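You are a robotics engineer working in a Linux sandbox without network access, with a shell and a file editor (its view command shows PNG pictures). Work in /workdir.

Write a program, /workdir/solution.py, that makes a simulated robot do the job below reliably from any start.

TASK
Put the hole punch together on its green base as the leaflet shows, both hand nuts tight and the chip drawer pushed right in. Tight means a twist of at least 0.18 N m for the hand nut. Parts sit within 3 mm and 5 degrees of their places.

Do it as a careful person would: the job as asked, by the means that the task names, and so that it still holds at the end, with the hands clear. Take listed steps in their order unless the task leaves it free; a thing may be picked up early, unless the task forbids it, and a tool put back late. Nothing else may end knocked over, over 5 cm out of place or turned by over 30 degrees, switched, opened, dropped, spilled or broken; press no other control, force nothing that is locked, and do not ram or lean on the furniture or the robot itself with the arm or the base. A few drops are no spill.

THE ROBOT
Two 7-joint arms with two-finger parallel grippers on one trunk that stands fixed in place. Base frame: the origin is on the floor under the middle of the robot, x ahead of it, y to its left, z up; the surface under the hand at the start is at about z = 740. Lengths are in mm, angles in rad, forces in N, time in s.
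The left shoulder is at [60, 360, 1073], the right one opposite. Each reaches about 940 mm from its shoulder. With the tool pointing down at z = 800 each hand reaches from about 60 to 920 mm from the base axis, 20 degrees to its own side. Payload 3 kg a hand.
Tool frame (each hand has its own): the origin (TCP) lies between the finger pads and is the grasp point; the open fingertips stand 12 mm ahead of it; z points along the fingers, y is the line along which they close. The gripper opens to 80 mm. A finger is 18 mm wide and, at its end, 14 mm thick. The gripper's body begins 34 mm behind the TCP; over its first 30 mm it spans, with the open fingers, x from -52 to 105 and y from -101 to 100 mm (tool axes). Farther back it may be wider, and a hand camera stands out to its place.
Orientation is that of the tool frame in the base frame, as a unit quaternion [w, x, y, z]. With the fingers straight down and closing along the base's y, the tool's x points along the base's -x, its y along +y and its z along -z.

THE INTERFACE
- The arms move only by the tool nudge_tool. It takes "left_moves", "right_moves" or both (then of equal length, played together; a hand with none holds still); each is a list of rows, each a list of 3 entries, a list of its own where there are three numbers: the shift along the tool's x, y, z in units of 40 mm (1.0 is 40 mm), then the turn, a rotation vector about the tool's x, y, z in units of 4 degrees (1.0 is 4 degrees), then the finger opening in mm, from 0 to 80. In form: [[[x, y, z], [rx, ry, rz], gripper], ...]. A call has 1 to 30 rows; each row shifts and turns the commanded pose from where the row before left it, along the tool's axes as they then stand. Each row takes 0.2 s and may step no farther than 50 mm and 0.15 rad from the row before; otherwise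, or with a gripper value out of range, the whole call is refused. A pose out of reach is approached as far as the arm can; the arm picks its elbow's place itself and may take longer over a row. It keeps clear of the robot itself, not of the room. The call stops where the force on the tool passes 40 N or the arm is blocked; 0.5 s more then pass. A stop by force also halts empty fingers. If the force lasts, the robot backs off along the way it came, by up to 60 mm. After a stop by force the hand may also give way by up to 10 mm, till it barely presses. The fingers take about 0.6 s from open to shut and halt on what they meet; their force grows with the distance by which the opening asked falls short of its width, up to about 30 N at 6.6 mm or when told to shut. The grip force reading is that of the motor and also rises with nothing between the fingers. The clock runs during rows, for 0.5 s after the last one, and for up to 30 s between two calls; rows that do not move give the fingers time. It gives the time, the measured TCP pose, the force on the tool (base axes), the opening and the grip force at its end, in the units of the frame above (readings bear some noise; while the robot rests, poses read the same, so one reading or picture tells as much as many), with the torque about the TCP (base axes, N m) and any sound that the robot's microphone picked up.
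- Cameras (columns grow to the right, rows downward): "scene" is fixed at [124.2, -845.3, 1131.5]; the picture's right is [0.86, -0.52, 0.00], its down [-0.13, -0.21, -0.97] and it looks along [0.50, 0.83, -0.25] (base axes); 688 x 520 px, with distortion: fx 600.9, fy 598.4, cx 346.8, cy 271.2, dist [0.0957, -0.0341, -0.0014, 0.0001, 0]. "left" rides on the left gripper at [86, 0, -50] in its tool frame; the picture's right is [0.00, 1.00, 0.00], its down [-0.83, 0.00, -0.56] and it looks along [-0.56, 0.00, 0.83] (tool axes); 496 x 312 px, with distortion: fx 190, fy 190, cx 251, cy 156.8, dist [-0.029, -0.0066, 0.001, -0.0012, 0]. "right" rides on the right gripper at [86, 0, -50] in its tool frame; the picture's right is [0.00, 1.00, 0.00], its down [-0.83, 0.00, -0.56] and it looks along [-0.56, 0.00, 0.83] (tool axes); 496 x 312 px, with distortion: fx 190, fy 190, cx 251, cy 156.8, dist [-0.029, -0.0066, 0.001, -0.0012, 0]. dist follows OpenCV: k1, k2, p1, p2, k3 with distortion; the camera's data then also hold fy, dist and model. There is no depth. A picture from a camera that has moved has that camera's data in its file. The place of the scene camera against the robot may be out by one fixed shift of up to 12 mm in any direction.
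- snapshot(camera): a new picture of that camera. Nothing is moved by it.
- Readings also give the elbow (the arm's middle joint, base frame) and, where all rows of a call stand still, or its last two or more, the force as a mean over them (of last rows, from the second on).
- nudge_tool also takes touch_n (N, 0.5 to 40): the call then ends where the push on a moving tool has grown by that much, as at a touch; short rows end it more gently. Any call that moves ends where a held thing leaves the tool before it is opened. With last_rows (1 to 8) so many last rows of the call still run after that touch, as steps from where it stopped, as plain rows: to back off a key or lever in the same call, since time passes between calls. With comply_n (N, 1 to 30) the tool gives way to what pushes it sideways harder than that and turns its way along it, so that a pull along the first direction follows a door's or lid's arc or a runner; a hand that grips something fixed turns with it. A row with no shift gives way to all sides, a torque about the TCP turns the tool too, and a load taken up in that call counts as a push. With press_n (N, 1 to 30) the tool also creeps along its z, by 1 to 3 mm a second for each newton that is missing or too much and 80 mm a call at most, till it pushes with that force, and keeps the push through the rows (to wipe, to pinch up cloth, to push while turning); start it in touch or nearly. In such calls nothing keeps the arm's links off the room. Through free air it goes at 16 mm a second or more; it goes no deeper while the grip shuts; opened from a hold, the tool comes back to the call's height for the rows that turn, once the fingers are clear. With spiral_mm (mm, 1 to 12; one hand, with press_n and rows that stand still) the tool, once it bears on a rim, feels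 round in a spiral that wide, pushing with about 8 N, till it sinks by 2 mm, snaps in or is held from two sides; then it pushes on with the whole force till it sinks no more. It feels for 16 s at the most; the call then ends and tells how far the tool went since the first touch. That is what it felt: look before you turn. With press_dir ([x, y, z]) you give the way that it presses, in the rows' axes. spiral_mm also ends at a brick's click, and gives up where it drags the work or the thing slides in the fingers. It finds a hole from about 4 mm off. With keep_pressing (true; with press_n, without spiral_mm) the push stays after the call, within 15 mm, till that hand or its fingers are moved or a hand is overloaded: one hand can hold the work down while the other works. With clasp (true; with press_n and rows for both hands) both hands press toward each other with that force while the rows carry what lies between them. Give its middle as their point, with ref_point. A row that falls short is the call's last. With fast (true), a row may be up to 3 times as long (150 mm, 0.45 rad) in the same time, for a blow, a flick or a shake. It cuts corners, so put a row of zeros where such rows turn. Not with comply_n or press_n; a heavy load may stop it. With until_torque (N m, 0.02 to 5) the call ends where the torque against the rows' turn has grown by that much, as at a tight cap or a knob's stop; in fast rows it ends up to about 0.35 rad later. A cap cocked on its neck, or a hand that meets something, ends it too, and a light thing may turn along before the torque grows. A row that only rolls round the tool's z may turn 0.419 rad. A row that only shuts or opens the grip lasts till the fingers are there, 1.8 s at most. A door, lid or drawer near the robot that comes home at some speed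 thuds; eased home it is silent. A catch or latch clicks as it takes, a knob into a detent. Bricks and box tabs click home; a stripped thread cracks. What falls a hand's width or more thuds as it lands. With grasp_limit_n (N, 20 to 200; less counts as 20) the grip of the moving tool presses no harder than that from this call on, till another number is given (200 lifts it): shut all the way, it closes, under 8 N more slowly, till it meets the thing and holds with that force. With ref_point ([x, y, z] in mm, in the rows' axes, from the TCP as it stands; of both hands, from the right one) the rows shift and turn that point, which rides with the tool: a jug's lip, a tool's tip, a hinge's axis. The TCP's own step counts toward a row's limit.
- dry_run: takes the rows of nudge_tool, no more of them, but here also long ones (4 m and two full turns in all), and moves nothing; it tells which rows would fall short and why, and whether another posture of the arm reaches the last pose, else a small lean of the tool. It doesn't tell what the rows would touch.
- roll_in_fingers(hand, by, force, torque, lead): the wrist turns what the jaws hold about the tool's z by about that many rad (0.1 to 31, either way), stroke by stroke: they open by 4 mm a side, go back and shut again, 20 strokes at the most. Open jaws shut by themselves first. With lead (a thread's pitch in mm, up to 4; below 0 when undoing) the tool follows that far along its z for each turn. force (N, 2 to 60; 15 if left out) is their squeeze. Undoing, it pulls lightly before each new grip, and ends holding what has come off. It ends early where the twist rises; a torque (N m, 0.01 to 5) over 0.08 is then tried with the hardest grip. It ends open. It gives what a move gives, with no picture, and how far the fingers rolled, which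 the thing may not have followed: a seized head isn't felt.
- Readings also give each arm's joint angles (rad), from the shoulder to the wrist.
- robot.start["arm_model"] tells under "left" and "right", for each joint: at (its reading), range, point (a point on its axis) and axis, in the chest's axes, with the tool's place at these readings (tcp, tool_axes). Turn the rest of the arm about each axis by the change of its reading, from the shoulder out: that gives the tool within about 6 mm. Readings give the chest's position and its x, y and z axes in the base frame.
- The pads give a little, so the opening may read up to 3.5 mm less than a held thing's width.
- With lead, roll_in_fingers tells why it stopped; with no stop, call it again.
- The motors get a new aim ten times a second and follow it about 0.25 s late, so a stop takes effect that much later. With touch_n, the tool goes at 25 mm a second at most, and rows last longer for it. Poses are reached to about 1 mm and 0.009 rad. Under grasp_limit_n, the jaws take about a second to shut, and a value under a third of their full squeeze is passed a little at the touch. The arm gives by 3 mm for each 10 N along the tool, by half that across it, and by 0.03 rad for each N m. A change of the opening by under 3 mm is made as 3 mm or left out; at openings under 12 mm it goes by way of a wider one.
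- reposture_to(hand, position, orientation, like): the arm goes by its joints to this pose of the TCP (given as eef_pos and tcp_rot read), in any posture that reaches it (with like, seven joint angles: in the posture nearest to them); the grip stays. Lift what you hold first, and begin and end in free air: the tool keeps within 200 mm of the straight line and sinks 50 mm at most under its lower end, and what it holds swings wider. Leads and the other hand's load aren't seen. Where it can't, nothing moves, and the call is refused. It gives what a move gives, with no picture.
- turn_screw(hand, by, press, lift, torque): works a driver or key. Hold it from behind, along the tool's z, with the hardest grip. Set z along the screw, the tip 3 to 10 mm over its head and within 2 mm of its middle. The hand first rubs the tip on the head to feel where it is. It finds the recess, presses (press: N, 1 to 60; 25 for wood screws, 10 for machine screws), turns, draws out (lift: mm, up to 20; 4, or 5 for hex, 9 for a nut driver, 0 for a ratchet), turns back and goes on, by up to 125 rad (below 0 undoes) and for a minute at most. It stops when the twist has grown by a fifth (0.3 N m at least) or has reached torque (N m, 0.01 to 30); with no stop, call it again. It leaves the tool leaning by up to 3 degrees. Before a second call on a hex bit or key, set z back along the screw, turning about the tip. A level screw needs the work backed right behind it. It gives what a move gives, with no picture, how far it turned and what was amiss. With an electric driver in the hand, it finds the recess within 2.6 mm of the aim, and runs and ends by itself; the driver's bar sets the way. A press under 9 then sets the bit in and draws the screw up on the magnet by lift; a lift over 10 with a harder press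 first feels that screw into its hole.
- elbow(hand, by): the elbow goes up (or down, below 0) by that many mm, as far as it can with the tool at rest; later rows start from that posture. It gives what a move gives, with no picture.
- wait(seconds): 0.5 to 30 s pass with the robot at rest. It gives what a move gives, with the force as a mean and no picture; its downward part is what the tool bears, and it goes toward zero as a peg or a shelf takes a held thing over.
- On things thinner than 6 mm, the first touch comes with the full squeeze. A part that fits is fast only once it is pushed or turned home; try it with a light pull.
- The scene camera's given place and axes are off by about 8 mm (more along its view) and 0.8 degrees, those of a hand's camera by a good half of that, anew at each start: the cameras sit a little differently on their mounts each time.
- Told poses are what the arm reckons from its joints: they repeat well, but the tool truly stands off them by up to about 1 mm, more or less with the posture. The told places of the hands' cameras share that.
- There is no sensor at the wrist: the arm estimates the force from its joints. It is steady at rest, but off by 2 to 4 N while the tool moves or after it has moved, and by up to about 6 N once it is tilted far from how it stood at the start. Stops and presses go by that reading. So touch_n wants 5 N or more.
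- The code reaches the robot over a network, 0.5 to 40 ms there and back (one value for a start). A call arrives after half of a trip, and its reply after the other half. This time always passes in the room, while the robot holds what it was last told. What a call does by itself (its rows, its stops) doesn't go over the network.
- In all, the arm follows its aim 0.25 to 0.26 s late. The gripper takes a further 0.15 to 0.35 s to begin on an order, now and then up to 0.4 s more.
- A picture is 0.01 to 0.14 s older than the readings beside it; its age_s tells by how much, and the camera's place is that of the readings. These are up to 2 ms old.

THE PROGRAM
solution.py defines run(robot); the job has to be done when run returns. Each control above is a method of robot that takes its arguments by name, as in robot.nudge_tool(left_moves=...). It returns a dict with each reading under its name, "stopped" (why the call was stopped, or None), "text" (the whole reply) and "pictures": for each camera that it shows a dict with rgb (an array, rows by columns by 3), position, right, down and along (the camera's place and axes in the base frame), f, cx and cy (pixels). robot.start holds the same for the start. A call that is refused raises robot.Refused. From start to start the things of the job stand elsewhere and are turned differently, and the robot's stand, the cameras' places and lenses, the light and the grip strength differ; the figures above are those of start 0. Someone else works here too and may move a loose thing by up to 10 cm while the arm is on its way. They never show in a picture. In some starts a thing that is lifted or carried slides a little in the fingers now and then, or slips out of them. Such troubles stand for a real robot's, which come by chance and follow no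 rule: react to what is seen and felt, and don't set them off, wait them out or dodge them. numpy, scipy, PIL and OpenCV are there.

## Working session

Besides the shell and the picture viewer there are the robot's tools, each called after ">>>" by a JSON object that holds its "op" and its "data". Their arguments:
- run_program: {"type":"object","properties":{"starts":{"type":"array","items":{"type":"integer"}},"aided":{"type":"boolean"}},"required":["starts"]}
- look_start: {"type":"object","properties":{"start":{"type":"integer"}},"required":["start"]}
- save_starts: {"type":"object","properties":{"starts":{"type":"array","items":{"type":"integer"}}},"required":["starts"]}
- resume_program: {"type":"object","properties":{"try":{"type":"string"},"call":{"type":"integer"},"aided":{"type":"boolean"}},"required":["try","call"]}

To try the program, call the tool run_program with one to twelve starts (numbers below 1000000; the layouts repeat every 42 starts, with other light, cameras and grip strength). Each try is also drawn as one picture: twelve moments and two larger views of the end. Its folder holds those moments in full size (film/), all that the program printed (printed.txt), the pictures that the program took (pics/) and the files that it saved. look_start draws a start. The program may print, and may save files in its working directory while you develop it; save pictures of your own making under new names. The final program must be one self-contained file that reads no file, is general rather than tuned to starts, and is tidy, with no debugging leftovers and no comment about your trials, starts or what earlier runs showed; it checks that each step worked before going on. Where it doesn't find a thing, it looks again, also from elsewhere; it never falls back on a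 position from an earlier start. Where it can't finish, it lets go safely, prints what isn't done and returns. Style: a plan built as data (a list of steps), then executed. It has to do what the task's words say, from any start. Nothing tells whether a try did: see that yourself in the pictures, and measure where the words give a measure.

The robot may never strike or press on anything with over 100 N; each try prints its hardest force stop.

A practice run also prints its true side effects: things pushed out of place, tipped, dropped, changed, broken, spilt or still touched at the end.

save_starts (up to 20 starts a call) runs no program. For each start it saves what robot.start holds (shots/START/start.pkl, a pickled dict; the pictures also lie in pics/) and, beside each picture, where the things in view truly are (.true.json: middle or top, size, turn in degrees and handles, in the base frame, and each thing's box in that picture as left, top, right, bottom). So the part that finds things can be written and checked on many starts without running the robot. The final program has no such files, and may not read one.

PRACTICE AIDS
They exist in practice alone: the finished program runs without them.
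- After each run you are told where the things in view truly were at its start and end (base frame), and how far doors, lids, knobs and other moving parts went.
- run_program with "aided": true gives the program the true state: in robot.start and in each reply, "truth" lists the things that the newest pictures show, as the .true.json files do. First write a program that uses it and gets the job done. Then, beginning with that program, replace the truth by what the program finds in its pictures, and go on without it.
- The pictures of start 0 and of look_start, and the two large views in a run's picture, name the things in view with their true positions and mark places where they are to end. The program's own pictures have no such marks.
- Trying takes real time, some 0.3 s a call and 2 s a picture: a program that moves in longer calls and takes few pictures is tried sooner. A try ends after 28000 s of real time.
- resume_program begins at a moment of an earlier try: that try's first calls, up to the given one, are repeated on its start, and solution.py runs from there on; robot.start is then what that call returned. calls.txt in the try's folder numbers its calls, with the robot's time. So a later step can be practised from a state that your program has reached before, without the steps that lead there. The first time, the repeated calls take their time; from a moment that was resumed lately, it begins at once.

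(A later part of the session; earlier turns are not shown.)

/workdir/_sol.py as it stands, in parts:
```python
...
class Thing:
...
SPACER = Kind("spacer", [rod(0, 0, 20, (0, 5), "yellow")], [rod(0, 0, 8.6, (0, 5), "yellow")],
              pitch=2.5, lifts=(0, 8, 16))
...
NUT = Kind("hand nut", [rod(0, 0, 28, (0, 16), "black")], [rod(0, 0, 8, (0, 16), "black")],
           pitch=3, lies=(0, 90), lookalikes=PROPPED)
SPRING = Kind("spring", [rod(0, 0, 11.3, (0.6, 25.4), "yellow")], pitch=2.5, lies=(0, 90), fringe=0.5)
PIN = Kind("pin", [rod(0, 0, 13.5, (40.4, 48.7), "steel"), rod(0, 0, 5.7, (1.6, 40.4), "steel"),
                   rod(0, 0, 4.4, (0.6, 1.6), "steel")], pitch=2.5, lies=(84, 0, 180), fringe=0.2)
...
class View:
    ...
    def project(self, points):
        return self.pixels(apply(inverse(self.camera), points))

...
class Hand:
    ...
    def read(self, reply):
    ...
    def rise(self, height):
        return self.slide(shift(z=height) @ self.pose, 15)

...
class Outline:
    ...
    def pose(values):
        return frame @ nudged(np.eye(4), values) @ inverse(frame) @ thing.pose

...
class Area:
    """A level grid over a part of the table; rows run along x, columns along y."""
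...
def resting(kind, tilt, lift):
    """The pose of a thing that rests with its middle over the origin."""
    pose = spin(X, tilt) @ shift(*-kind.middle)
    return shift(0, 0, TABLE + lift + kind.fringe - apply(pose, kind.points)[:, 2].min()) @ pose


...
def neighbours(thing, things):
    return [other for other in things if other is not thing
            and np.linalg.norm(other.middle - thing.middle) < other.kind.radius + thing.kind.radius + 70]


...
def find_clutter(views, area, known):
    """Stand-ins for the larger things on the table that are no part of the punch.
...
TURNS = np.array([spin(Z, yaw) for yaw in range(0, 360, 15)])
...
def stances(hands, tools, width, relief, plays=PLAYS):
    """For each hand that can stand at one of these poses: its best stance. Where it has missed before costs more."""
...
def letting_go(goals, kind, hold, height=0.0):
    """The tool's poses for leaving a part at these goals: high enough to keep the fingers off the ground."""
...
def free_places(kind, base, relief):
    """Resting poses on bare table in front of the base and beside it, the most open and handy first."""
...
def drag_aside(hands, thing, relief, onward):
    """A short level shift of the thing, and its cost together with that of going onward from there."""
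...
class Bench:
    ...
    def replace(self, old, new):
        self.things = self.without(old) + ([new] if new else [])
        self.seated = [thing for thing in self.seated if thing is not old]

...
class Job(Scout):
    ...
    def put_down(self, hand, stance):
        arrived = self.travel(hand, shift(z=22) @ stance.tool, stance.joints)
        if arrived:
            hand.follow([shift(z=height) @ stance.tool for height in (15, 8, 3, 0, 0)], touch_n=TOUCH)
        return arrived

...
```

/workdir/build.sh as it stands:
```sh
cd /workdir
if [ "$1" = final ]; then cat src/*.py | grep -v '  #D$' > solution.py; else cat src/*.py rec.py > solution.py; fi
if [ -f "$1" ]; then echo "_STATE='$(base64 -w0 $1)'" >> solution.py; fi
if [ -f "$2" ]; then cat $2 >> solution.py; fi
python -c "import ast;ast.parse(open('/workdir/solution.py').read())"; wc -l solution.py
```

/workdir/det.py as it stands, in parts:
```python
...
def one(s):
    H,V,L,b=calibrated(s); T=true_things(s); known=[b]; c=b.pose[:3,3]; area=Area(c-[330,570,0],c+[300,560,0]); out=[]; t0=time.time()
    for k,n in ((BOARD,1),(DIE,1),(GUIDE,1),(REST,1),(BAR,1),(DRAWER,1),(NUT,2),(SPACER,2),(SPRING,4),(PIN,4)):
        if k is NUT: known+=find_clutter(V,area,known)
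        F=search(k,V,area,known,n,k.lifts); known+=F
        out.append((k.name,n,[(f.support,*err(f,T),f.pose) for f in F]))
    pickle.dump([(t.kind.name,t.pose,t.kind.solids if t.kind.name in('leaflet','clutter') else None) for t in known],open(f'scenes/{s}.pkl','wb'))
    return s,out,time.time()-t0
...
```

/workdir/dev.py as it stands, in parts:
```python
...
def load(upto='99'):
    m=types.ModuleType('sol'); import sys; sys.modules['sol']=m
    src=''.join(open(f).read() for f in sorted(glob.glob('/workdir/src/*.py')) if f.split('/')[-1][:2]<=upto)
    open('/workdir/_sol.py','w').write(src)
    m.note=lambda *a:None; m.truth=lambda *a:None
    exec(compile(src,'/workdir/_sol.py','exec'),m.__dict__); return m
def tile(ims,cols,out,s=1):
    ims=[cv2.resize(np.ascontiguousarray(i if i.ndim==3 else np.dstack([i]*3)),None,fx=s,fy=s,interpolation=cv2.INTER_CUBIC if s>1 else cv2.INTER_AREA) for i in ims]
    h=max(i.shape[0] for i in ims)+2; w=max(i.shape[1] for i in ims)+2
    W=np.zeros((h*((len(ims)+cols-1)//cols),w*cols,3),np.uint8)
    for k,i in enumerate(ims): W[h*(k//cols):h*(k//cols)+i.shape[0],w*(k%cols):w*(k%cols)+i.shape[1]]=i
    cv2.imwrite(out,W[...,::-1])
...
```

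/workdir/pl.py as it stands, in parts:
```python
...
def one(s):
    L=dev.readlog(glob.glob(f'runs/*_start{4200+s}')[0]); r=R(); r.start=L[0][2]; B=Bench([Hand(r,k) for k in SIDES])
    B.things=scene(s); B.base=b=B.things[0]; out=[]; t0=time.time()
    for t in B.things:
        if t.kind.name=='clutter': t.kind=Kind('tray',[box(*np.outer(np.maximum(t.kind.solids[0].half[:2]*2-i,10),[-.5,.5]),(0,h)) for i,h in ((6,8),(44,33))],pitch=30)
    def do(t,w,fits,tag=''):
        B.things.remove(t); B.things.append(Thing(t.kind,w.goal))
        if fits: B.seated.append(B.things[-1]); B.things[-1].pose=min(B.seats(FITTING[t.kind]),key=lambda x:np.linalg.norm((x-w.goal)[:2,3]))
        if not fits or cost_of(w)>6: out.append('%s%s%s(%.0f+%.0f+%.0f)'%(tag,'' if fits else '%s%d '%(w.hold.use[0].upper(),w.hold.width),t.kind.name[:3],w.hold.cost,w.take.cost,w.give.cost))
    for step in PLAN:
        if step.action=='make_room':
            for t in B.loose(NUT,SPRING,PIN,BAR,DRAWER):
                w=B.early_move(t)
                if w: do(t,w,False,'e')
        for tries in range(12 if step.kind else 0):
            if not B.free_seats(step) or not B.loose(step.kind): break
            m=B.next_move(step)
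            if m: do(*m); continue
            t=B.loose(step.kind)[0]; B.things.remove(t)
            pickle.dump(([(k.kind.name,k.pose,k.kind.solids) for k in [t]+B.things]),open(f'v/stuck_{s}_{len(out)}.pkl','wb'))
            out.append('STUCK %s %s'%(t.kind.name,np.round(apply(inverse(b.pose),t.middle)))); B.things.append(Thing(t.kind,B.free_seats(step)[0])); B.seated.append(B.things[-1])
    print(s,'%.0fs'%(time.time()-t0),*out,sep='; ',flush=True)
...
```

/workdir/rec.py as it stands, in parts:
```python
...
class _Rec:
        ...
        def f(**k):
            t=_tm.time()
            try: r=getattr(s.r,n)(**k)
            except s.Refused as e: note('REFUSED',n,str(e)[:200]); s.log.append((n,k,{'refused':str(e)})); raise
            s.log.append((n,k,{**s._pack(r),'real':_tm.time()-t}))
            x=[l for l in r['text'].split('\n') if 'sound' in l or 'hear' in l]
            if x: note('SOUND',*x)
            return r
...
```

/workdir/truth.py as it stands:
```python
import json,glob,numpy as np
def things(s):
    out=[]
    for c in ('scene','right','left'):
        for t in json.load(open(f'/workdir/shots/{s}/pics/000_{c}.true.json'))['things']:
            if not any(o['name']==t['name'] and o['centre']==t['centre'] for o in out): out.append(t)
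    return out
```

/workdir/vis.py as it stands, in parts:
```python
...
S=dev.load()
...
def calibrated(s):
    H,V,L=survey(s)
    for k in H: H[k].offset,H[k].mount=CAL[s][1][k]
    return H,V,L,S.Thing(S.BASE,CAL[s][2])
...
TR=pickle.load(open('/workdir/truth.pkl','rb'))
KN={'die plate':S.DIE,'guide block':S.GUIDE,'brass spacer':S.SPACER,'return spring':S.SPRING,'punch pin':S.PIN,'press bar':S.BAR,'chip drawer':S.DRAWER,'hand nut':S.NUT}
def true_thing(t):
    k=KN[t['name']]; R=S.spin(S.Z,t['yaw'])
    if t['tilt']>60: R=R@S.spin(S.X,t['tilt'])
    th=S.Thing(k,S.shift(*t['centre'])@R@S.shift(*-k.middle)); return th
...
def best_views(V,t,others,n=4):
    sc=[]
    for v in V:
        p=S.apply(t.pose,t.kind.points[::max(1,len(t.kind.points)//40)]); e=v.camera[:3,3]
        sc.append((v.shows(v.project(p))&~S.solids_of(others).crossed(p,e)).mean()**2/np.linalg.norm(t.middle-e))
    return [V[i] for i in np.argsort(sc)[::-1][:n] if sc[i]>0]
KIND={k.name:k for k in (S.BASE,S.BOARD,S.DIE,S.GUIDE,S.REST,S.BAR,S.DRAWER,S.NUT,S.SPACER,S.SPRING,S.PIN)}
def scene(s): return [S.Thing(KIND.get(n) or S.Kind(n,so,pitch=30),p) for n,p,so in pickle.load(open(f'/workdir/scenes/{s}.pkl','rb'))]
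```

```bash
cd /workdir && cat > ed.py <<'E'
def sub(p,*pairs):
    p='/workdir/src/'+[f for f in __import__('os').listdir('/workdir/src') if f.startswith(p)][0]
    s=open(p).read()
    for a,b in zip(pairs[::2],pairs[1::2]):
        assert s.count(a)==1,(p,a,s.count(a))
        s=s.replace(a,b)
    open(p,'w').write(s)
E
python - <<'E'
from ed import sub
sub('55','''def free_places(kind, base, relief):''','''def free_places(kind, tilt, base, relief):''',
'''    rest = resting(kind, kind.lies[0], 0)
    rests = rest[None] if kind.round and not kind.lies[0] else TURNS[::2] @ rest''','''    rest = resting(kind, tilt, 0)
    rests = rest[None] if kind.round and not tilt else TURNS[::2] @ rest''',
'''def lift_aside(hands, thing, places, relief, onward):
    """A transfer to one of these places, and its cost together with that of going onward from there."""
    best, upright = (np.inf, None), thing.kind.round and not thing.kind.lies[0]
''','''def lift_aside(hands, thing, tilt, base, relief, onward):
    """A transfer to a free place, and its cost together with that of going onward from there."""
    places = free_places(thing.kind, tilt, base, relief)
    best, upright = (np.inf, None), thing.kind.round and not tilt
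''')
sub('60','''        best = lift_aside(self.hands, thing, free_places(thing.kind, self.base, relief), relief, onward)
        return best if best[0] < 25 else min(best, drag_aside(self.hands, thing, relief, onward), key=lambda pair: pair[0])
''','''        options = []
        for tilt in [tilt for tilt in thing.kind.lies if tilt == thing.kind.lies[0] or tilt == 90]:
            options.append(lift_aside(self.hands, thing, tilt, self.base, relief, onward))
            if options[-1][0] < 25:
                return options[-1]
        return min(*options, drag_aside(self.hands, thing, relief, onward), key=lambda pair: pair[0])
''')
sub('80','''        places = free_places(kind, self.base, relief)
        hand.rise(15)
        for first in range(0, min(len(places), 240), 60):
            stance = stances([hand], letting_go(places[first:first + 60], kind, hold), hold.width, relief).get(hand)
            if stance and hand.load and self.put_down(hand, stance):
                break
''','''        hand.rise(15)
        for tilt, first in itertools.product(kind.lies[:2], (0, 60, 120)):
            places = free_places(kind, tilt, self.base, relief)[first:first + 60]
            stance = len(places) and stances([hand], letting_go(places, kind, hold), hold.width, relief).get(hand)
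            if not hand.load or stance and self.put_down(hand, stance):
                break
''')
E
sed -i "s/        if step.action=='make_room':/        if step.action=='tighten':\n            for t in [t for t in B.seated if t.kind is NUT]: B.enter_seated(t,NUT,shift(z=-7)@t.pose)\n        if step.action=='make_room':/" pl.py
export OMP_NUM_THREADS=1 OPENBLAS_NUM_THREADS=1; python pl.py 34 0; timeout 540 python det.py
```

```text
0; 17s; eL9 pin(5+1+0); eL14 pin(1+2+0); spr(3+0+3)
34; 21s; eF14 pin(0+0+0); eL14 pin(0+1+0); eF14 pin(0+1+0); D44 gui(0+1+1); spr(3+3+1); STUCK spring [164.  13.   5.]; pin(3+1+4); pin(1+3+3)
time 16.20607989174979
board good 43 sup [0.2  0.23 0.27] err [0.79 0.21] false []
die plate good 43 sup [0.3  0.33 0.38] err [0.67 0.23] false []
guide block good 38 sup [0.16 0.22 0.3 ] err [0.88 1.8 ] false [] 10(0.42 1mm 14deg) 15(0.39 1mm 12deg) 29(0.30 1mm 12deg) 33(0.24 1mm 14deg) 34(0.32 1mm 17deg)
slat rest good 43 sup [0.22 0.24 0.3 ] err [0.75 0.28] false []
press bar good 43 sup [0.21 0.23 0.28] err [0.67 0.23] false []
chip drawer good 43 sup [0.42 0.43 0.51] err [0.73 0.25] false []
hand nut good 80 sup [0.18 0.22 0.33] err [0.65 0.  ] false [] 2(0.37 1mm 28deg) 25(0.33 1mm 21deg) 33(0.27 2mm 20deg) 36(0.44 1mm 28deg) 38(0.30 1mm 21deg)
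spacer good 85 sup [0.15 0.19 0.25] err [0.88 0.  ] false []
spring good 167 sup [0.2  0.38 0.58] err [0.72 0.02] false [] 22(0.31 3mm 101deg) 40(0.26 5mm 105deg)
pin good 166 sup [0.11 0.21 0.33] err [0.98 2.17] false [0.14 0.06 0.03] 3(0.06 270mm 84deg) 4(0.03 218mm 84deg) 24(0.14 116mm 90deg)
```

```bash
cd /workdir && cat > t8.py <<'E'
from vis import *
globals().update({k:v for k,v in S.__dict__.items() if k[0]!='_'})
ims=[]
for s,k in ((3,PIN),(4,PIN),(24,PIN),(22,SPRING),(40,SPRING)):
    H,V,L,b=calibrated(s); K=scene(s); T=[t for t in TR[s] if t['name'] in KN and KN[t['name']] is k]
    F=[f for f in K if f.kind is k]
    t=max(T,key=lambda t:min(np.linalg.norm(f.middle-t['centre'])+abs(f.tilt-t['tilt'])/5*(f.tilt<95) for f in F)); print(s,t['centre'],t['yaw'],t['tilt'])
    f=min(F,key=lambda f:np.linalg.norm(f.middle-t['centre'])); print('   nearest',f.middle,f.tilt)
    th=true_thing(t); o=[x for x in K if x.kind is not k and x.kind.name!='clutter']
    for v in S.best_views(th,V,neighbours(th,o),3):
        im=np.clip(v.rgb*(170/np.exp(v.hand.table_tint[2])),0,255).astype(np.uint8); c=v.project(th.middle)
        ims.append(cv2.resize(cv2.getRectSubPix(im,(76,76),(float(c[0]),float(c[1]))),None,fx=3,fy=3,interpolation=cv2.INTER_CUBIC))
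dev.tile(ims,6,'v/a.png')
E
python t8.py
```

```text
Traceback (most recent call last):
  File "/workdir/t8.py", line 5, in <module>
    H,V,L,b=calibrated(s); K=scene(s); T=[t for t in TR[s] if t['name'] in KN and KN[t['name']] is k]
                             ~~~~~^^^
  File "/workdir/vis.py", line 56, in scene
    def scene(s): return [S.Thing(KIND.get(n) or S.Kind(n,so,pitch=30),p) for n,p,so in pickle.load(open(f'/workdir/scenes/{s}.pkl','rb'))]
                                                 ~~~~~~^^^^^^^^^^^^^^^
  File "/workdir/_sol.py", line 177, in __init__
    self.round = all(solid.round and not solid.pose[:2, 3].any() for solid in solids)
                                                                              ^^^^^^
TypeError: 'NoneType' object is not iterable
```

```bash
cd /workdir && sed -i "s/in('leaflet','clutter')/in('leaflet','tray')/" det.py && python - <<'E'
from vis import *
globals().update({k:v for k,v in S.__dict__.items() if k[0]!='_'})
for s in range(42):
    P=pickle.load(open(f'scenes/{s}.pkl','rb'))
    if any(n=='tray' for n,p,so in P):
        H,V,L,b=calibrated(s); c=b.pose[:3,3]
        K=[Thing(KIND[n],p) for n,p,so in P if n in KIND]
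        C=find_clutter(V,Area(c-[330,570,0],c+[300,560,0]),[k for k in K if k.kind not in (NUT,SPACER,SPRING,PIN)])
        pickle.dump([(t.kind.name,t.pose,t.kind.solids if t in C else None) for t in K+C],open(f'scenes/{s}.pkl','wb'))
E
python t8.py
```

```text
3 [589.0, -112.0, 753.0] -23.0 84
   nearest [480.37  -6.27 745.33] 83.99967479915257
4 [681.0, 45.0, 764.0] 173.0 13
   nearest [ 486.38 -158.38  745.33] 84.00019848565793
24 [548.0, 262.0, 764.0] 131.0 13
   nearest [659.4   90.1  745.41] 84.00218277806901
22 [724.0, -368.0, 753.0] 169.0 0
   nearest [ 724.6  -370.54  752.19] 100.97530324365721
40 [475.0, -41.0, 753.0] 152.0 0
   nearest [475.54 -44.38 749.92] 104.64382711615744
```

View /workdir/v/a.png

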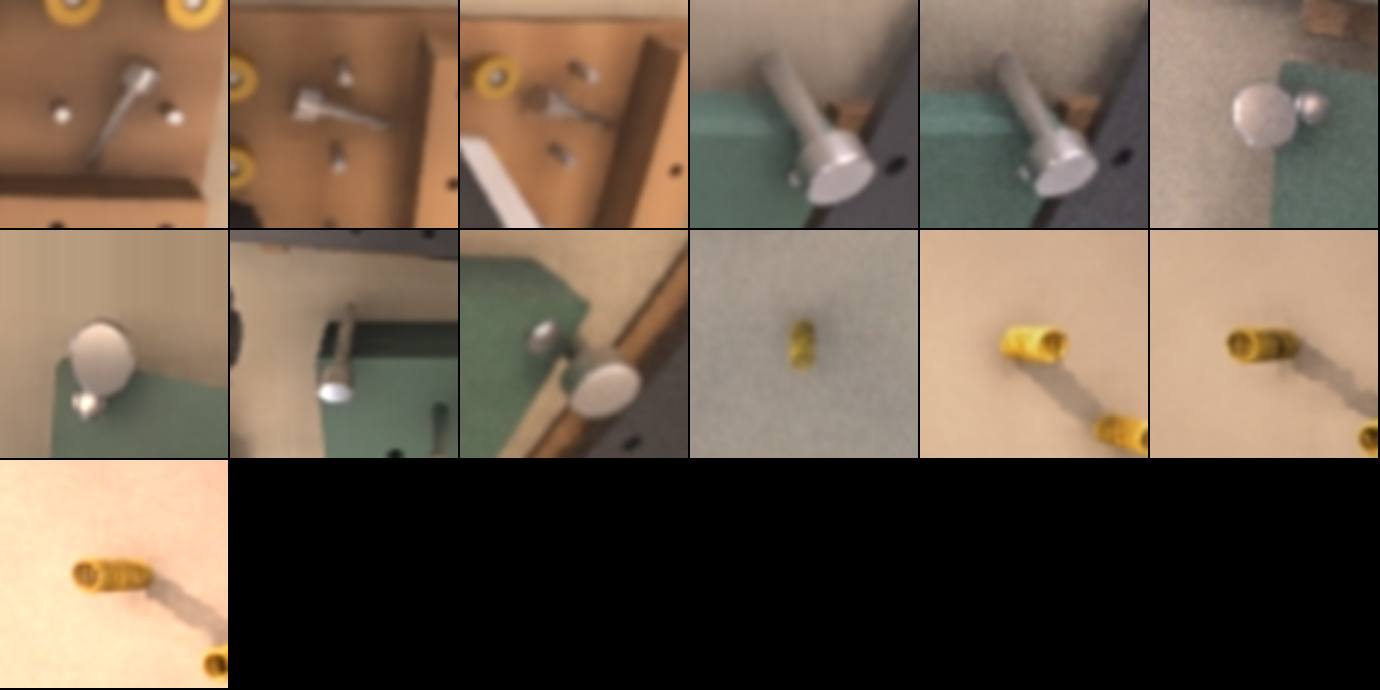

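```bash
cd /workdir && sh build.sh && wc -l src/*.py solution.py && cat src/60_steps.py src/70_motion.py
```

```text
1902 solution.py
    20 src/00_head.py
    60 src/10_geometry.py
   182 src/15_solids.py
    95 src/20_arm.py
   133 src/30_camera.py
    92 src/35_hand.py
   139 src/40_fit.py
   188 src/45_find.py
    71 src/50_room.py
   219 src/55_plan.py
   140 src/60_steps.py
   192 src/70_motion.py
   307 src/80_job.py
  1902 solution.py
  3740 total


# ---------------------------------------------------------------- the leaflet

@dataclass
class Step:
    """One step of the plan. Seats are places in the frame of the base.

    A part comes in along 'way', lined up with the part 'on'. It first meets that part 'mouth' short of its
    seat, where it must be within 'play' of its line. The rim of its tightest hole lies 'rim' beyond the mouth.
    It gets so many tries for each grip, and is let go 'drop' short of its seat.
    """
    words: str
    action: str
    kind: Kind = None
    seats: tuple = ()
    on: Kind = BASE
    mouth: float = 0.0
    rim: float = 0.0
    drop: float = 0.0
    play: float = 0.6
    way: tuple = (0, 0, -1)
    tries: int = 2


PLAN = [
    Step("find the base and the parts", "survey"),
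    Step("lay the die plate over the studs", "fit", DIE, [(0, 0, 28)], mouth=42),
    Step("drop a spacer on each stud", "fit", SPACER, [(x, y, 34) for x, y in STUDS], mouth=36),
    Step("move parts away that the punch would shut in", "make_room"),
    Step("set the guide block on the spacers", "fit", GUIDE, [(0, 0, 39)], mouth=31),
    Step("start a hand nut on each stud", "fit", NUT, [(x, y, 64) for x, y in STUDS], mouth=6),
    Step("turn both hand nuts tight", "tighten", NUT, [(x, y, 57) for x, y in STUDS]),
    Step("stand a spring in each counterbore", "fit", SPRING, [(x, y, 53) for x, y in ROW], GUIDE, mouth=4),
    Step("put a pin through each spring", "fit", PIN, [(x, y, 39) for x, y in ROW], GUIDE, mouth=40, rim=26, drop=10, tries=1),
    Step("slip the press bar over the posts", "fit", BAR, [(0, -10, 88)], GUIDE, mouth=21),
    Step("start the chip drawer in its slot", "fit", DRAWER, [(0, -52, 1)], mouth=40, play=0.8, way=(0, 1, 0)),
    Step("push the chip drawer right in", "push_home", DRAWER, [(0, -22, 2)]),
]
FITTING = {step.kind: step for step in PLAN if step.action == "fit"}
STOCK = {BOARD: 1, DIE: 1, GUIDE: 1, REST: 1, BAR: 1, DRAWER: 1, NUT: 2, SPACER: 2, SPRING: 4, PIN: 4}


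def kinds_before(kind):
    return list(itertools.takewhile(lambda other: other is not kind, FITTING))


class Unfinished(Exception):
    """The job cannot go on."""


class Bench:
    """What stands on the table, and the choice of the next thing to move."""

    def __init__(self, hands):
        self.hands, self.base = hands, None
        self.things, self.seated = [], []

    def loose(self, *kinds):
        return [thing for thing in self.things if thing.kind in (kinds or FITTING) and thing not in self.seated]

    def without(self, *things):
        return [thing for thing in self.things if thing not in things]

    def replace(self, old, new):
        self.things = self.without(old) + ([new] if new else [])
        self.seated = [thing for thing in self.seated if thing is not old]

    def enter_seated(self, old, kind, seat):
        self.replace(old, Thing(kind, seat))
        self.seated.append(self.things[-1])

    def doubted(self, thing):
        """Whether the hands have missed a loose thing so often that it may be something else."""
        misses = [miss for hand in self.hands for miss in hand.misses if np.linalg.norm(miss[:3, 3] - thing.middle) < 35]
        return len(misses) > 1 and thing in self.loose()

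    def seats(self, step):
        return [self.base.pose @ shift(*seat) for seat in step.seats]

    def free_seats(self, step):
        taken = [thing.pose for thing in self.seated if thing.kind is step.kind]
        return [seat for seat in self.seats(step) if all(abs((inverse(seat) @ pose)[0, 3]) > 10 for pose in taken)]

    def fitting(self, thing, relief):
        """The best way to put the thing straight into a free seat. Inner seats go first, for their room."""
        step = FITTING[thing.kind]
        seats = self.free_seats(step)
        innermost = min(distance(seat, self.base.pose) for seat in seats)
        goals = [likes_of(step.kind, seat) for seat in seats if distance(seat, self.base.pose) < innermost + 1]
        return transfer(self.hands, thing, np.concatenate(goals), relief, ("fit",), step.drop)

    def at_its_turn(self, thing):
        """The relief as it will be when the thing is to be fitted."""
        earlier = kinds_before(thing.kind)
        built = [Thing(kind, seat) for kind in earlier for seat in self.free_seats(FITTING[kind])]
        return Relief(self.without(*self.loose(*earlier, thing.kind)) + built)

    def moving_aside(self, thing, others, freeing=None):
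        """The best way to bring the thing to a place from which it can be fitted, and the cost of it all.

        With 'freeing' it must also leave room to take that other thing.
        """
        relief, later = Relief(others), self.at_its_turn(thing)

        def onward(moved):
            blocked = freeing and not self.can_take(freeing, [other for other in others if other is not freeing] + [moved])
            return cost_of(self.fitting(moved, later)) + 99 * bool(blocked)

        options = []
        for tilt in [tilt for tilt in thing.kind.lies if tilt == thing.kind.lies[0] or tilt == 90]:
            options.append(lift_aside(self.hands, thing, tilt, self.base, relief, onward))
            if options[-1][0] < 25:
                return options[-1]
        return min(*options, drag_aside(self.hands, thing, relief, onward), key=lambda pair: pair[0])

    def can_take(self, thing, others):
        thing, relief = squared(thing), Relief(others)
        return any(stances(self.hands, rolls_of(thing) @ hold.tool, hold.width, relief) for hold in holds(thing, ("fit", "lift")))

    def next_move(self, step):
        """A loose part of this step, or one that is in its way; how to move it; and whether that fits it."""
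        parts = self.loose(step.kind)
        ways = [self.fitting(part, Relief(self.without(part))) for part in parts]
        options = [(cost_of(way), part, way, True) for part, way in zip(parts, ways)]
        for part in parts if min(map(cost_of, ways)) > 8 else ():
            cost, way = self.moving_aside(part, self.without(part))
            options.append((cost + 3, part, way, False))
            for other in neighbours(part, self.loose()) if min(option[0] for option in options) > 12 else ():
                if self.can_take(part, self.without(part, other)) and not self.can_take(part, self.without(part)):
                    cost, way = self.moving_aside(other, self.without(other), freeing=part)
                    options.append((cost + 6, other, way, False))
        cost, *best = min(options, key=lambda option: option[0])
        return best if cost < 99 else None

    def early_move(self, part):
        """A way to move the part aside now, if it would be hard to take once the punch has grown."""
        later = cost_of(self.fitting(part, self.at_its_turn(part)))
        cost, way = self.moving_aside(part, self.without(part)) if later > 6 else (0, None)
        return way if cost + 3 < later else None


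# ---------------------------------------------------------------- getting about and looking

# Places of the camera: to the right of the base, behind it and above the table; then yaw and lean.
SURVEY = {
    "right": [(20, -200, 220, 0, 20), (0, -100, 170, 0, -15), (100, 0, 190, 80, 5), (20, 110, 220, 170, 22),
              (300, 30, 230, 90, 15), (250, -200, 220, 0, 20), (430, -170, 250, 0, 20), (330, 60, 240, -60, 10)],
    "left": [(-20, -200, 220, 0, 20), (0, -100, 170, 0, -15), (-100, 0, 190, -80, 5), (-20, 110, 220, -170, 22),
             (-300, 30, 230, -90, 15), (-250, -200, 230, 0, 15), (-200, 0, 240, 60, 10)],
}
AROUND = [(0, -90, 210, 0, -5), (90, 20, 200, 80, 0), (-90, 20, 200, -80, 0)]
FRONT = [(45, -140, 175, 15, -15), (-45, -140, 175, -15, -15)]
PERCHES = (28, 34, 57)
LEAST_SUPPORT = 0.11


class Scout(Bench):
    """Moves the hands about the table and keeps track of what is on it."""

    def __init__(self, hands):
        super().__init__(hands)
        self.just_seen = []

    def drawn_in(self, hand, pose):
        """A pose high up and well within reach, in the same direction from the shoulder."""
        out = (pose[:3, 3] - hand.arm.shoulder) * [1, 1, 0]
        return placed(pose, hand.arm.shoulder * [1, 1, 0] + unit(out) * 480 + Z * max(1000, pose[2, 3]))

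    def glide(self, hand, target, joints, points, relief):
        """Goes over everything to the target if the arm gets there in about that posture; else gives None."""
        for winding in (0, 1, -1):
            path = arch(hand.pose, target, points, relief, winding)
            passed = hand.arm.track(hand.joints, path)
            if passed is not None and (joints is None or np.abs(passed[-1] - joints).max() < 0.7) \
                    and relief.room(forearms(hand.arm, passed)).min() > 0:
                return hand.follow(path)
        return None

    def travel(self, hand, target, joints=None):
        """Takes a hand and its load to the target, with the other hand out of the way; tells whether it got there."""
        for other in self.hands:
            if other is not hand:
                self.park(other)
        return self.go(hand, target, joints)

    def go(self, hand, target, joints=None):
        points = np.concatenate([BODY, fingers(hand.width), fingers(max(hand.opening, hand.width)),
                                 *([apply(hand.load.pose, hand.load.kind.points)] if hand.load else [])])
        relief = Relief(self.things)
        joints = hand.arm.postures(target[None])[0][0] if joints is None else joints
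        arrived = self.glide(hand, target, joints, points, relief)
        if arrived is None:
            note("reposture", hand.side, hand.joints, joints)  #D
            if self.glide(hand, self.drawn_in(hand, hand.pose), None, points, relief) is None:
                hand.rise(max(10, 950 - hand.pose[2, 3]))
            halfway = self.drawn_in(hand, target)
            way_in = hand.arm.track(joints, interpolate(target, halfway, 35))
            hand.reposture(halfway, joints if way_in is None else way_in[-1])
            arrived = not hand.stopped and self.glide(hand, target, None, points, relief)
        if not arrived or distance(hand.pose, target) > 3: note("travel", arrived, hand.stopped, hand.pose[:3, 3], target[:3, 3])  #D
        return bool(arrived) and distance(hand.pose, target) < 8

    def park(self, hand):
        parked = shift(380, np.sign(hand.arm.shoulder[1]) * 480, 1080) @ DOWN
        if distance(hand.pose, parked) > 40:
            self.go(hand, parked)

    def look_from(self, hand, centre, places):
        """Pictures from places around a point of the table, as near to them as the arm gets."""
        views, relief, hand.opening = [], Relief(self.things), 80.0
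        for right, back, height, yaw, lean in places:
            tool = shift(centre[0] + back, centre[1] - right, TABLE + height) @ spin(Z, yaw) @ spin(Y, lean) @ DOWN
            tool = tool @ shift(*-CAMERA[:3, 3])
            inward = unit((hand.arm.shoulder - tool[:3, 3]) * [1, 1, 0])
            tools = np.array([shift(*inward * way) @ tool for way in range(0, 300, 15)])
            tools[:, 2, 3] += (relief.shortfall(spread_over(tools, np.r_[BODY, fingers(80)]))[:, -1] + 15).clip(0)
            joints, slack = hand.arm.postures(tools)
            usable = np.flatnonzero((slack > 0.12) & (relief.room(forearms(hand.arm, joints)) == len(MARGINS)))
            if len(usable) and self.travel(hand, tools[usable[0]], joints[usable[0]]):
                views.append(hand.look())
        return views

    def look_all_over(self, centre):
        return [view for hand in reversed(self.hands) for view in self.look_from(hand, centre, SURVEY[hand.side])]

    def whole_table(self):
        return Area(self.base.pose[:3, 3] - [330, 570, 0], self.base.pose[:3, 3] + [300, 560, 0])

    def find_base(self, views):
        """The base, as well as cameras that aren't calibrated yet can tell, with its slot toward the robot."""
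        guessed = guesses(BASE, views, Area((350, -450), (950, 450)), [], 3, BASE.lifts)
        found = [confirm(guess, views, [], (8, 8, 0, 0, 0, 5)) for guess in guessed]
        if not found:
            return None
        pose = max(found, key=lambda base: base.support).pose
        pose[2, 3] = TABLE
        return Thing(BASE, pose if pose[0, 1] > 0 else pose @ spin(Z, 180))

    def survey(self, _step):
        views = [hand.look() for hand in self.hands]
        for _ in range(3):
            guess = self.find_base(views)
            centre = guess.middle if guess else np.array([620, 0, TABLE])
            views = self.look_all_over(centre)
            for hand in self.hands:
                hand.learn_table([view for view in views if view.hand is hand])
            guess = self.find_base(views)
            if guess and np.linalg.norm((guess.middle - centre)[:2]) < 40:
                self.base = calibrate(guess, views)
                note("base", self.base.pose[:3, 3], bearing(self.base.pose[:3, 0]), self.base.support)  #D
                if self.base.support > 0.2:
                    self.things = [self.base]
                    return self.take_stock(views, self.whole_table(), first=True)
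        raise Unfinished("the green base was not found")

    def refit(self, thing, views, others, spread=(2, 2, 0.7, 2, 2, 4), least=LEAST_SUPPORT):
        """The thing where the views show it now, or None if it is no longer about there."""
        seen = rested(confirm(thing, views, others, spread), views, others)
        note("  refit", thing.kind.name, "%.2f" % seen.support, seen.middle, seen.middle - thing.middle, "tilt %.0f" % seen.tilt)  #D
        return seen if seen.support > least else None

    def sits(self, kind, seat, views, others, least=LEAST_SUPPORT):
        """Whether the views show a thing of that kind in the seat."""
        seen = confirm(Thing(kind, seat), views, others, (1, 1, 1.5, 1.5, 1.5, 1), (6, 3, 2))
        note("  sits", kind.name, "%.2f" % seen.support, seen.middle, seen.middle - apply(seat, kind.middle), "tilt %.0f" % seen.tilt)  #D
        return seen.support > least and np.linalg.norm(seen.middle - apply(seat, kind.middle)) < 2.8 and seen.tilt < 7

    def shown(self, thing, views):
        """How many times over the nearer views show the thing."""
        blockers = solids_of(neighbours(thing, self.things))
        return sum(visible_points(thing, view, blockers)[1] for view in views
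                   if np.linalg.norm(thing.middle - view.camera[:3, 3]) < 330)

    def missing(self, kind):
        return STOCK[kind] - sum(thing.kind is kind and not self.doubted(thing) for thing in self.things)

    def take_stock(self, views, area, first=False, least=LEAST_SUPPORT):
        """Checks the loose things that the views show well, and looks in the area for all that are missing."""
        before = list(self.things)
        for thing in self.loose():
            if self.shown(thing, views) > 1.2:
                self.replace(thing, self.refit(thing, views, self.without(thing), least=0.7 * least))
        for kind in STOCK:
            if first and kind is NUT:
                self.things += find_clutter(views, area, self.things)
            if kind in FITTING and not first and not any(self.free_seats(FITTING[other]) for other in kinds_before(kind)):
                self.look_at_seats(FITTING[kind], views, least)
            on_base = Area(self.base.middle - [50, 115, 0], self.base.middle + [50, 115, 0])
            for where, lifts in [(area, kind.lifts)] + [(on_base, PERCHES)] * (kind in FITTING and not first):
                if self.missing(kind) > 0:
                    found = search(kind, views, where, self.things, self.missing(kind), lifts)
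                    note("  found", kind.name, self.missing(kind), lifts, *[(t.middle.round(), round(t.support, 2)) for t in found])  #D
                    self.things += [thing for thing in found if thing.support > least]
        self.just_seen = self.without(*before)

    def look_at_seats(self, step, views, least):
        """Takes note of parts that sit in seats thought to be free."""
        for seat in self.free_seats(step):
            there = next((thing for thing in self.loose(step.kind) if np.linalg.norm(thing.middle - apply(seat, step.kind.middle)) < 8), None)
            if (there or self.missing(step.kind) > 0) and self.sits(step.kind, seat, views, self.without(there), least):
                self.enter_seated(there, step.kind, seat)

    def nearest_hand(self, point):
        return min(self.hands, key=lambda hand: np.linalg.norm(hand.arm.shoulder - point))

    def look_around(self, point, places=AROUND):
        note("look_around", point)  #D
        self.take_stock(self.look_from(self.nearest_hand(point), point, places), Area(point - 170, point + 170))

    def look_for(self, kind):
        """Looks all over the table for a missing part, from ever other places and with ever less doubt."""
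        views = []
        for offset, least in (((0, 0, 0), LEAST_SUPPORT), ((-90, 70, 0), 0.08), ((40, -80, 0), 0.055)):
            note("look_for", kind.name)  #D
            views += self.look_all_over(self.base.middle + offset)
            self.take_stock(views, self.whole_table(), least=least)
            if self.missing(kind) <= 0 or not all(map(self.doubted, self.loose(kind))):
                break

    def row_stands(self):
        """Looks at the springs and pins from the front; those that are gone from their seats are looked for."""
        views, fallen = [], [thing for thing in self.seated if thing.kind in (SPRING, PIN)]
        for places in (FRONT, AROUND):
            if fallen:
                views += self.look_from(self.nearest_hand(self.base.middle), self.base.middle, places)
                fallen = [thing for thing in fallen if not self.sits(thing.kind, thing.pose, views, self.without(thing), 0.07)]
        for thing in fallen:
            self.replace(thing, None)
        if fallen:
            self.take_stock(views, Area(self.base.middle - 200, self.base.middle + 200))
        return not fallen
```

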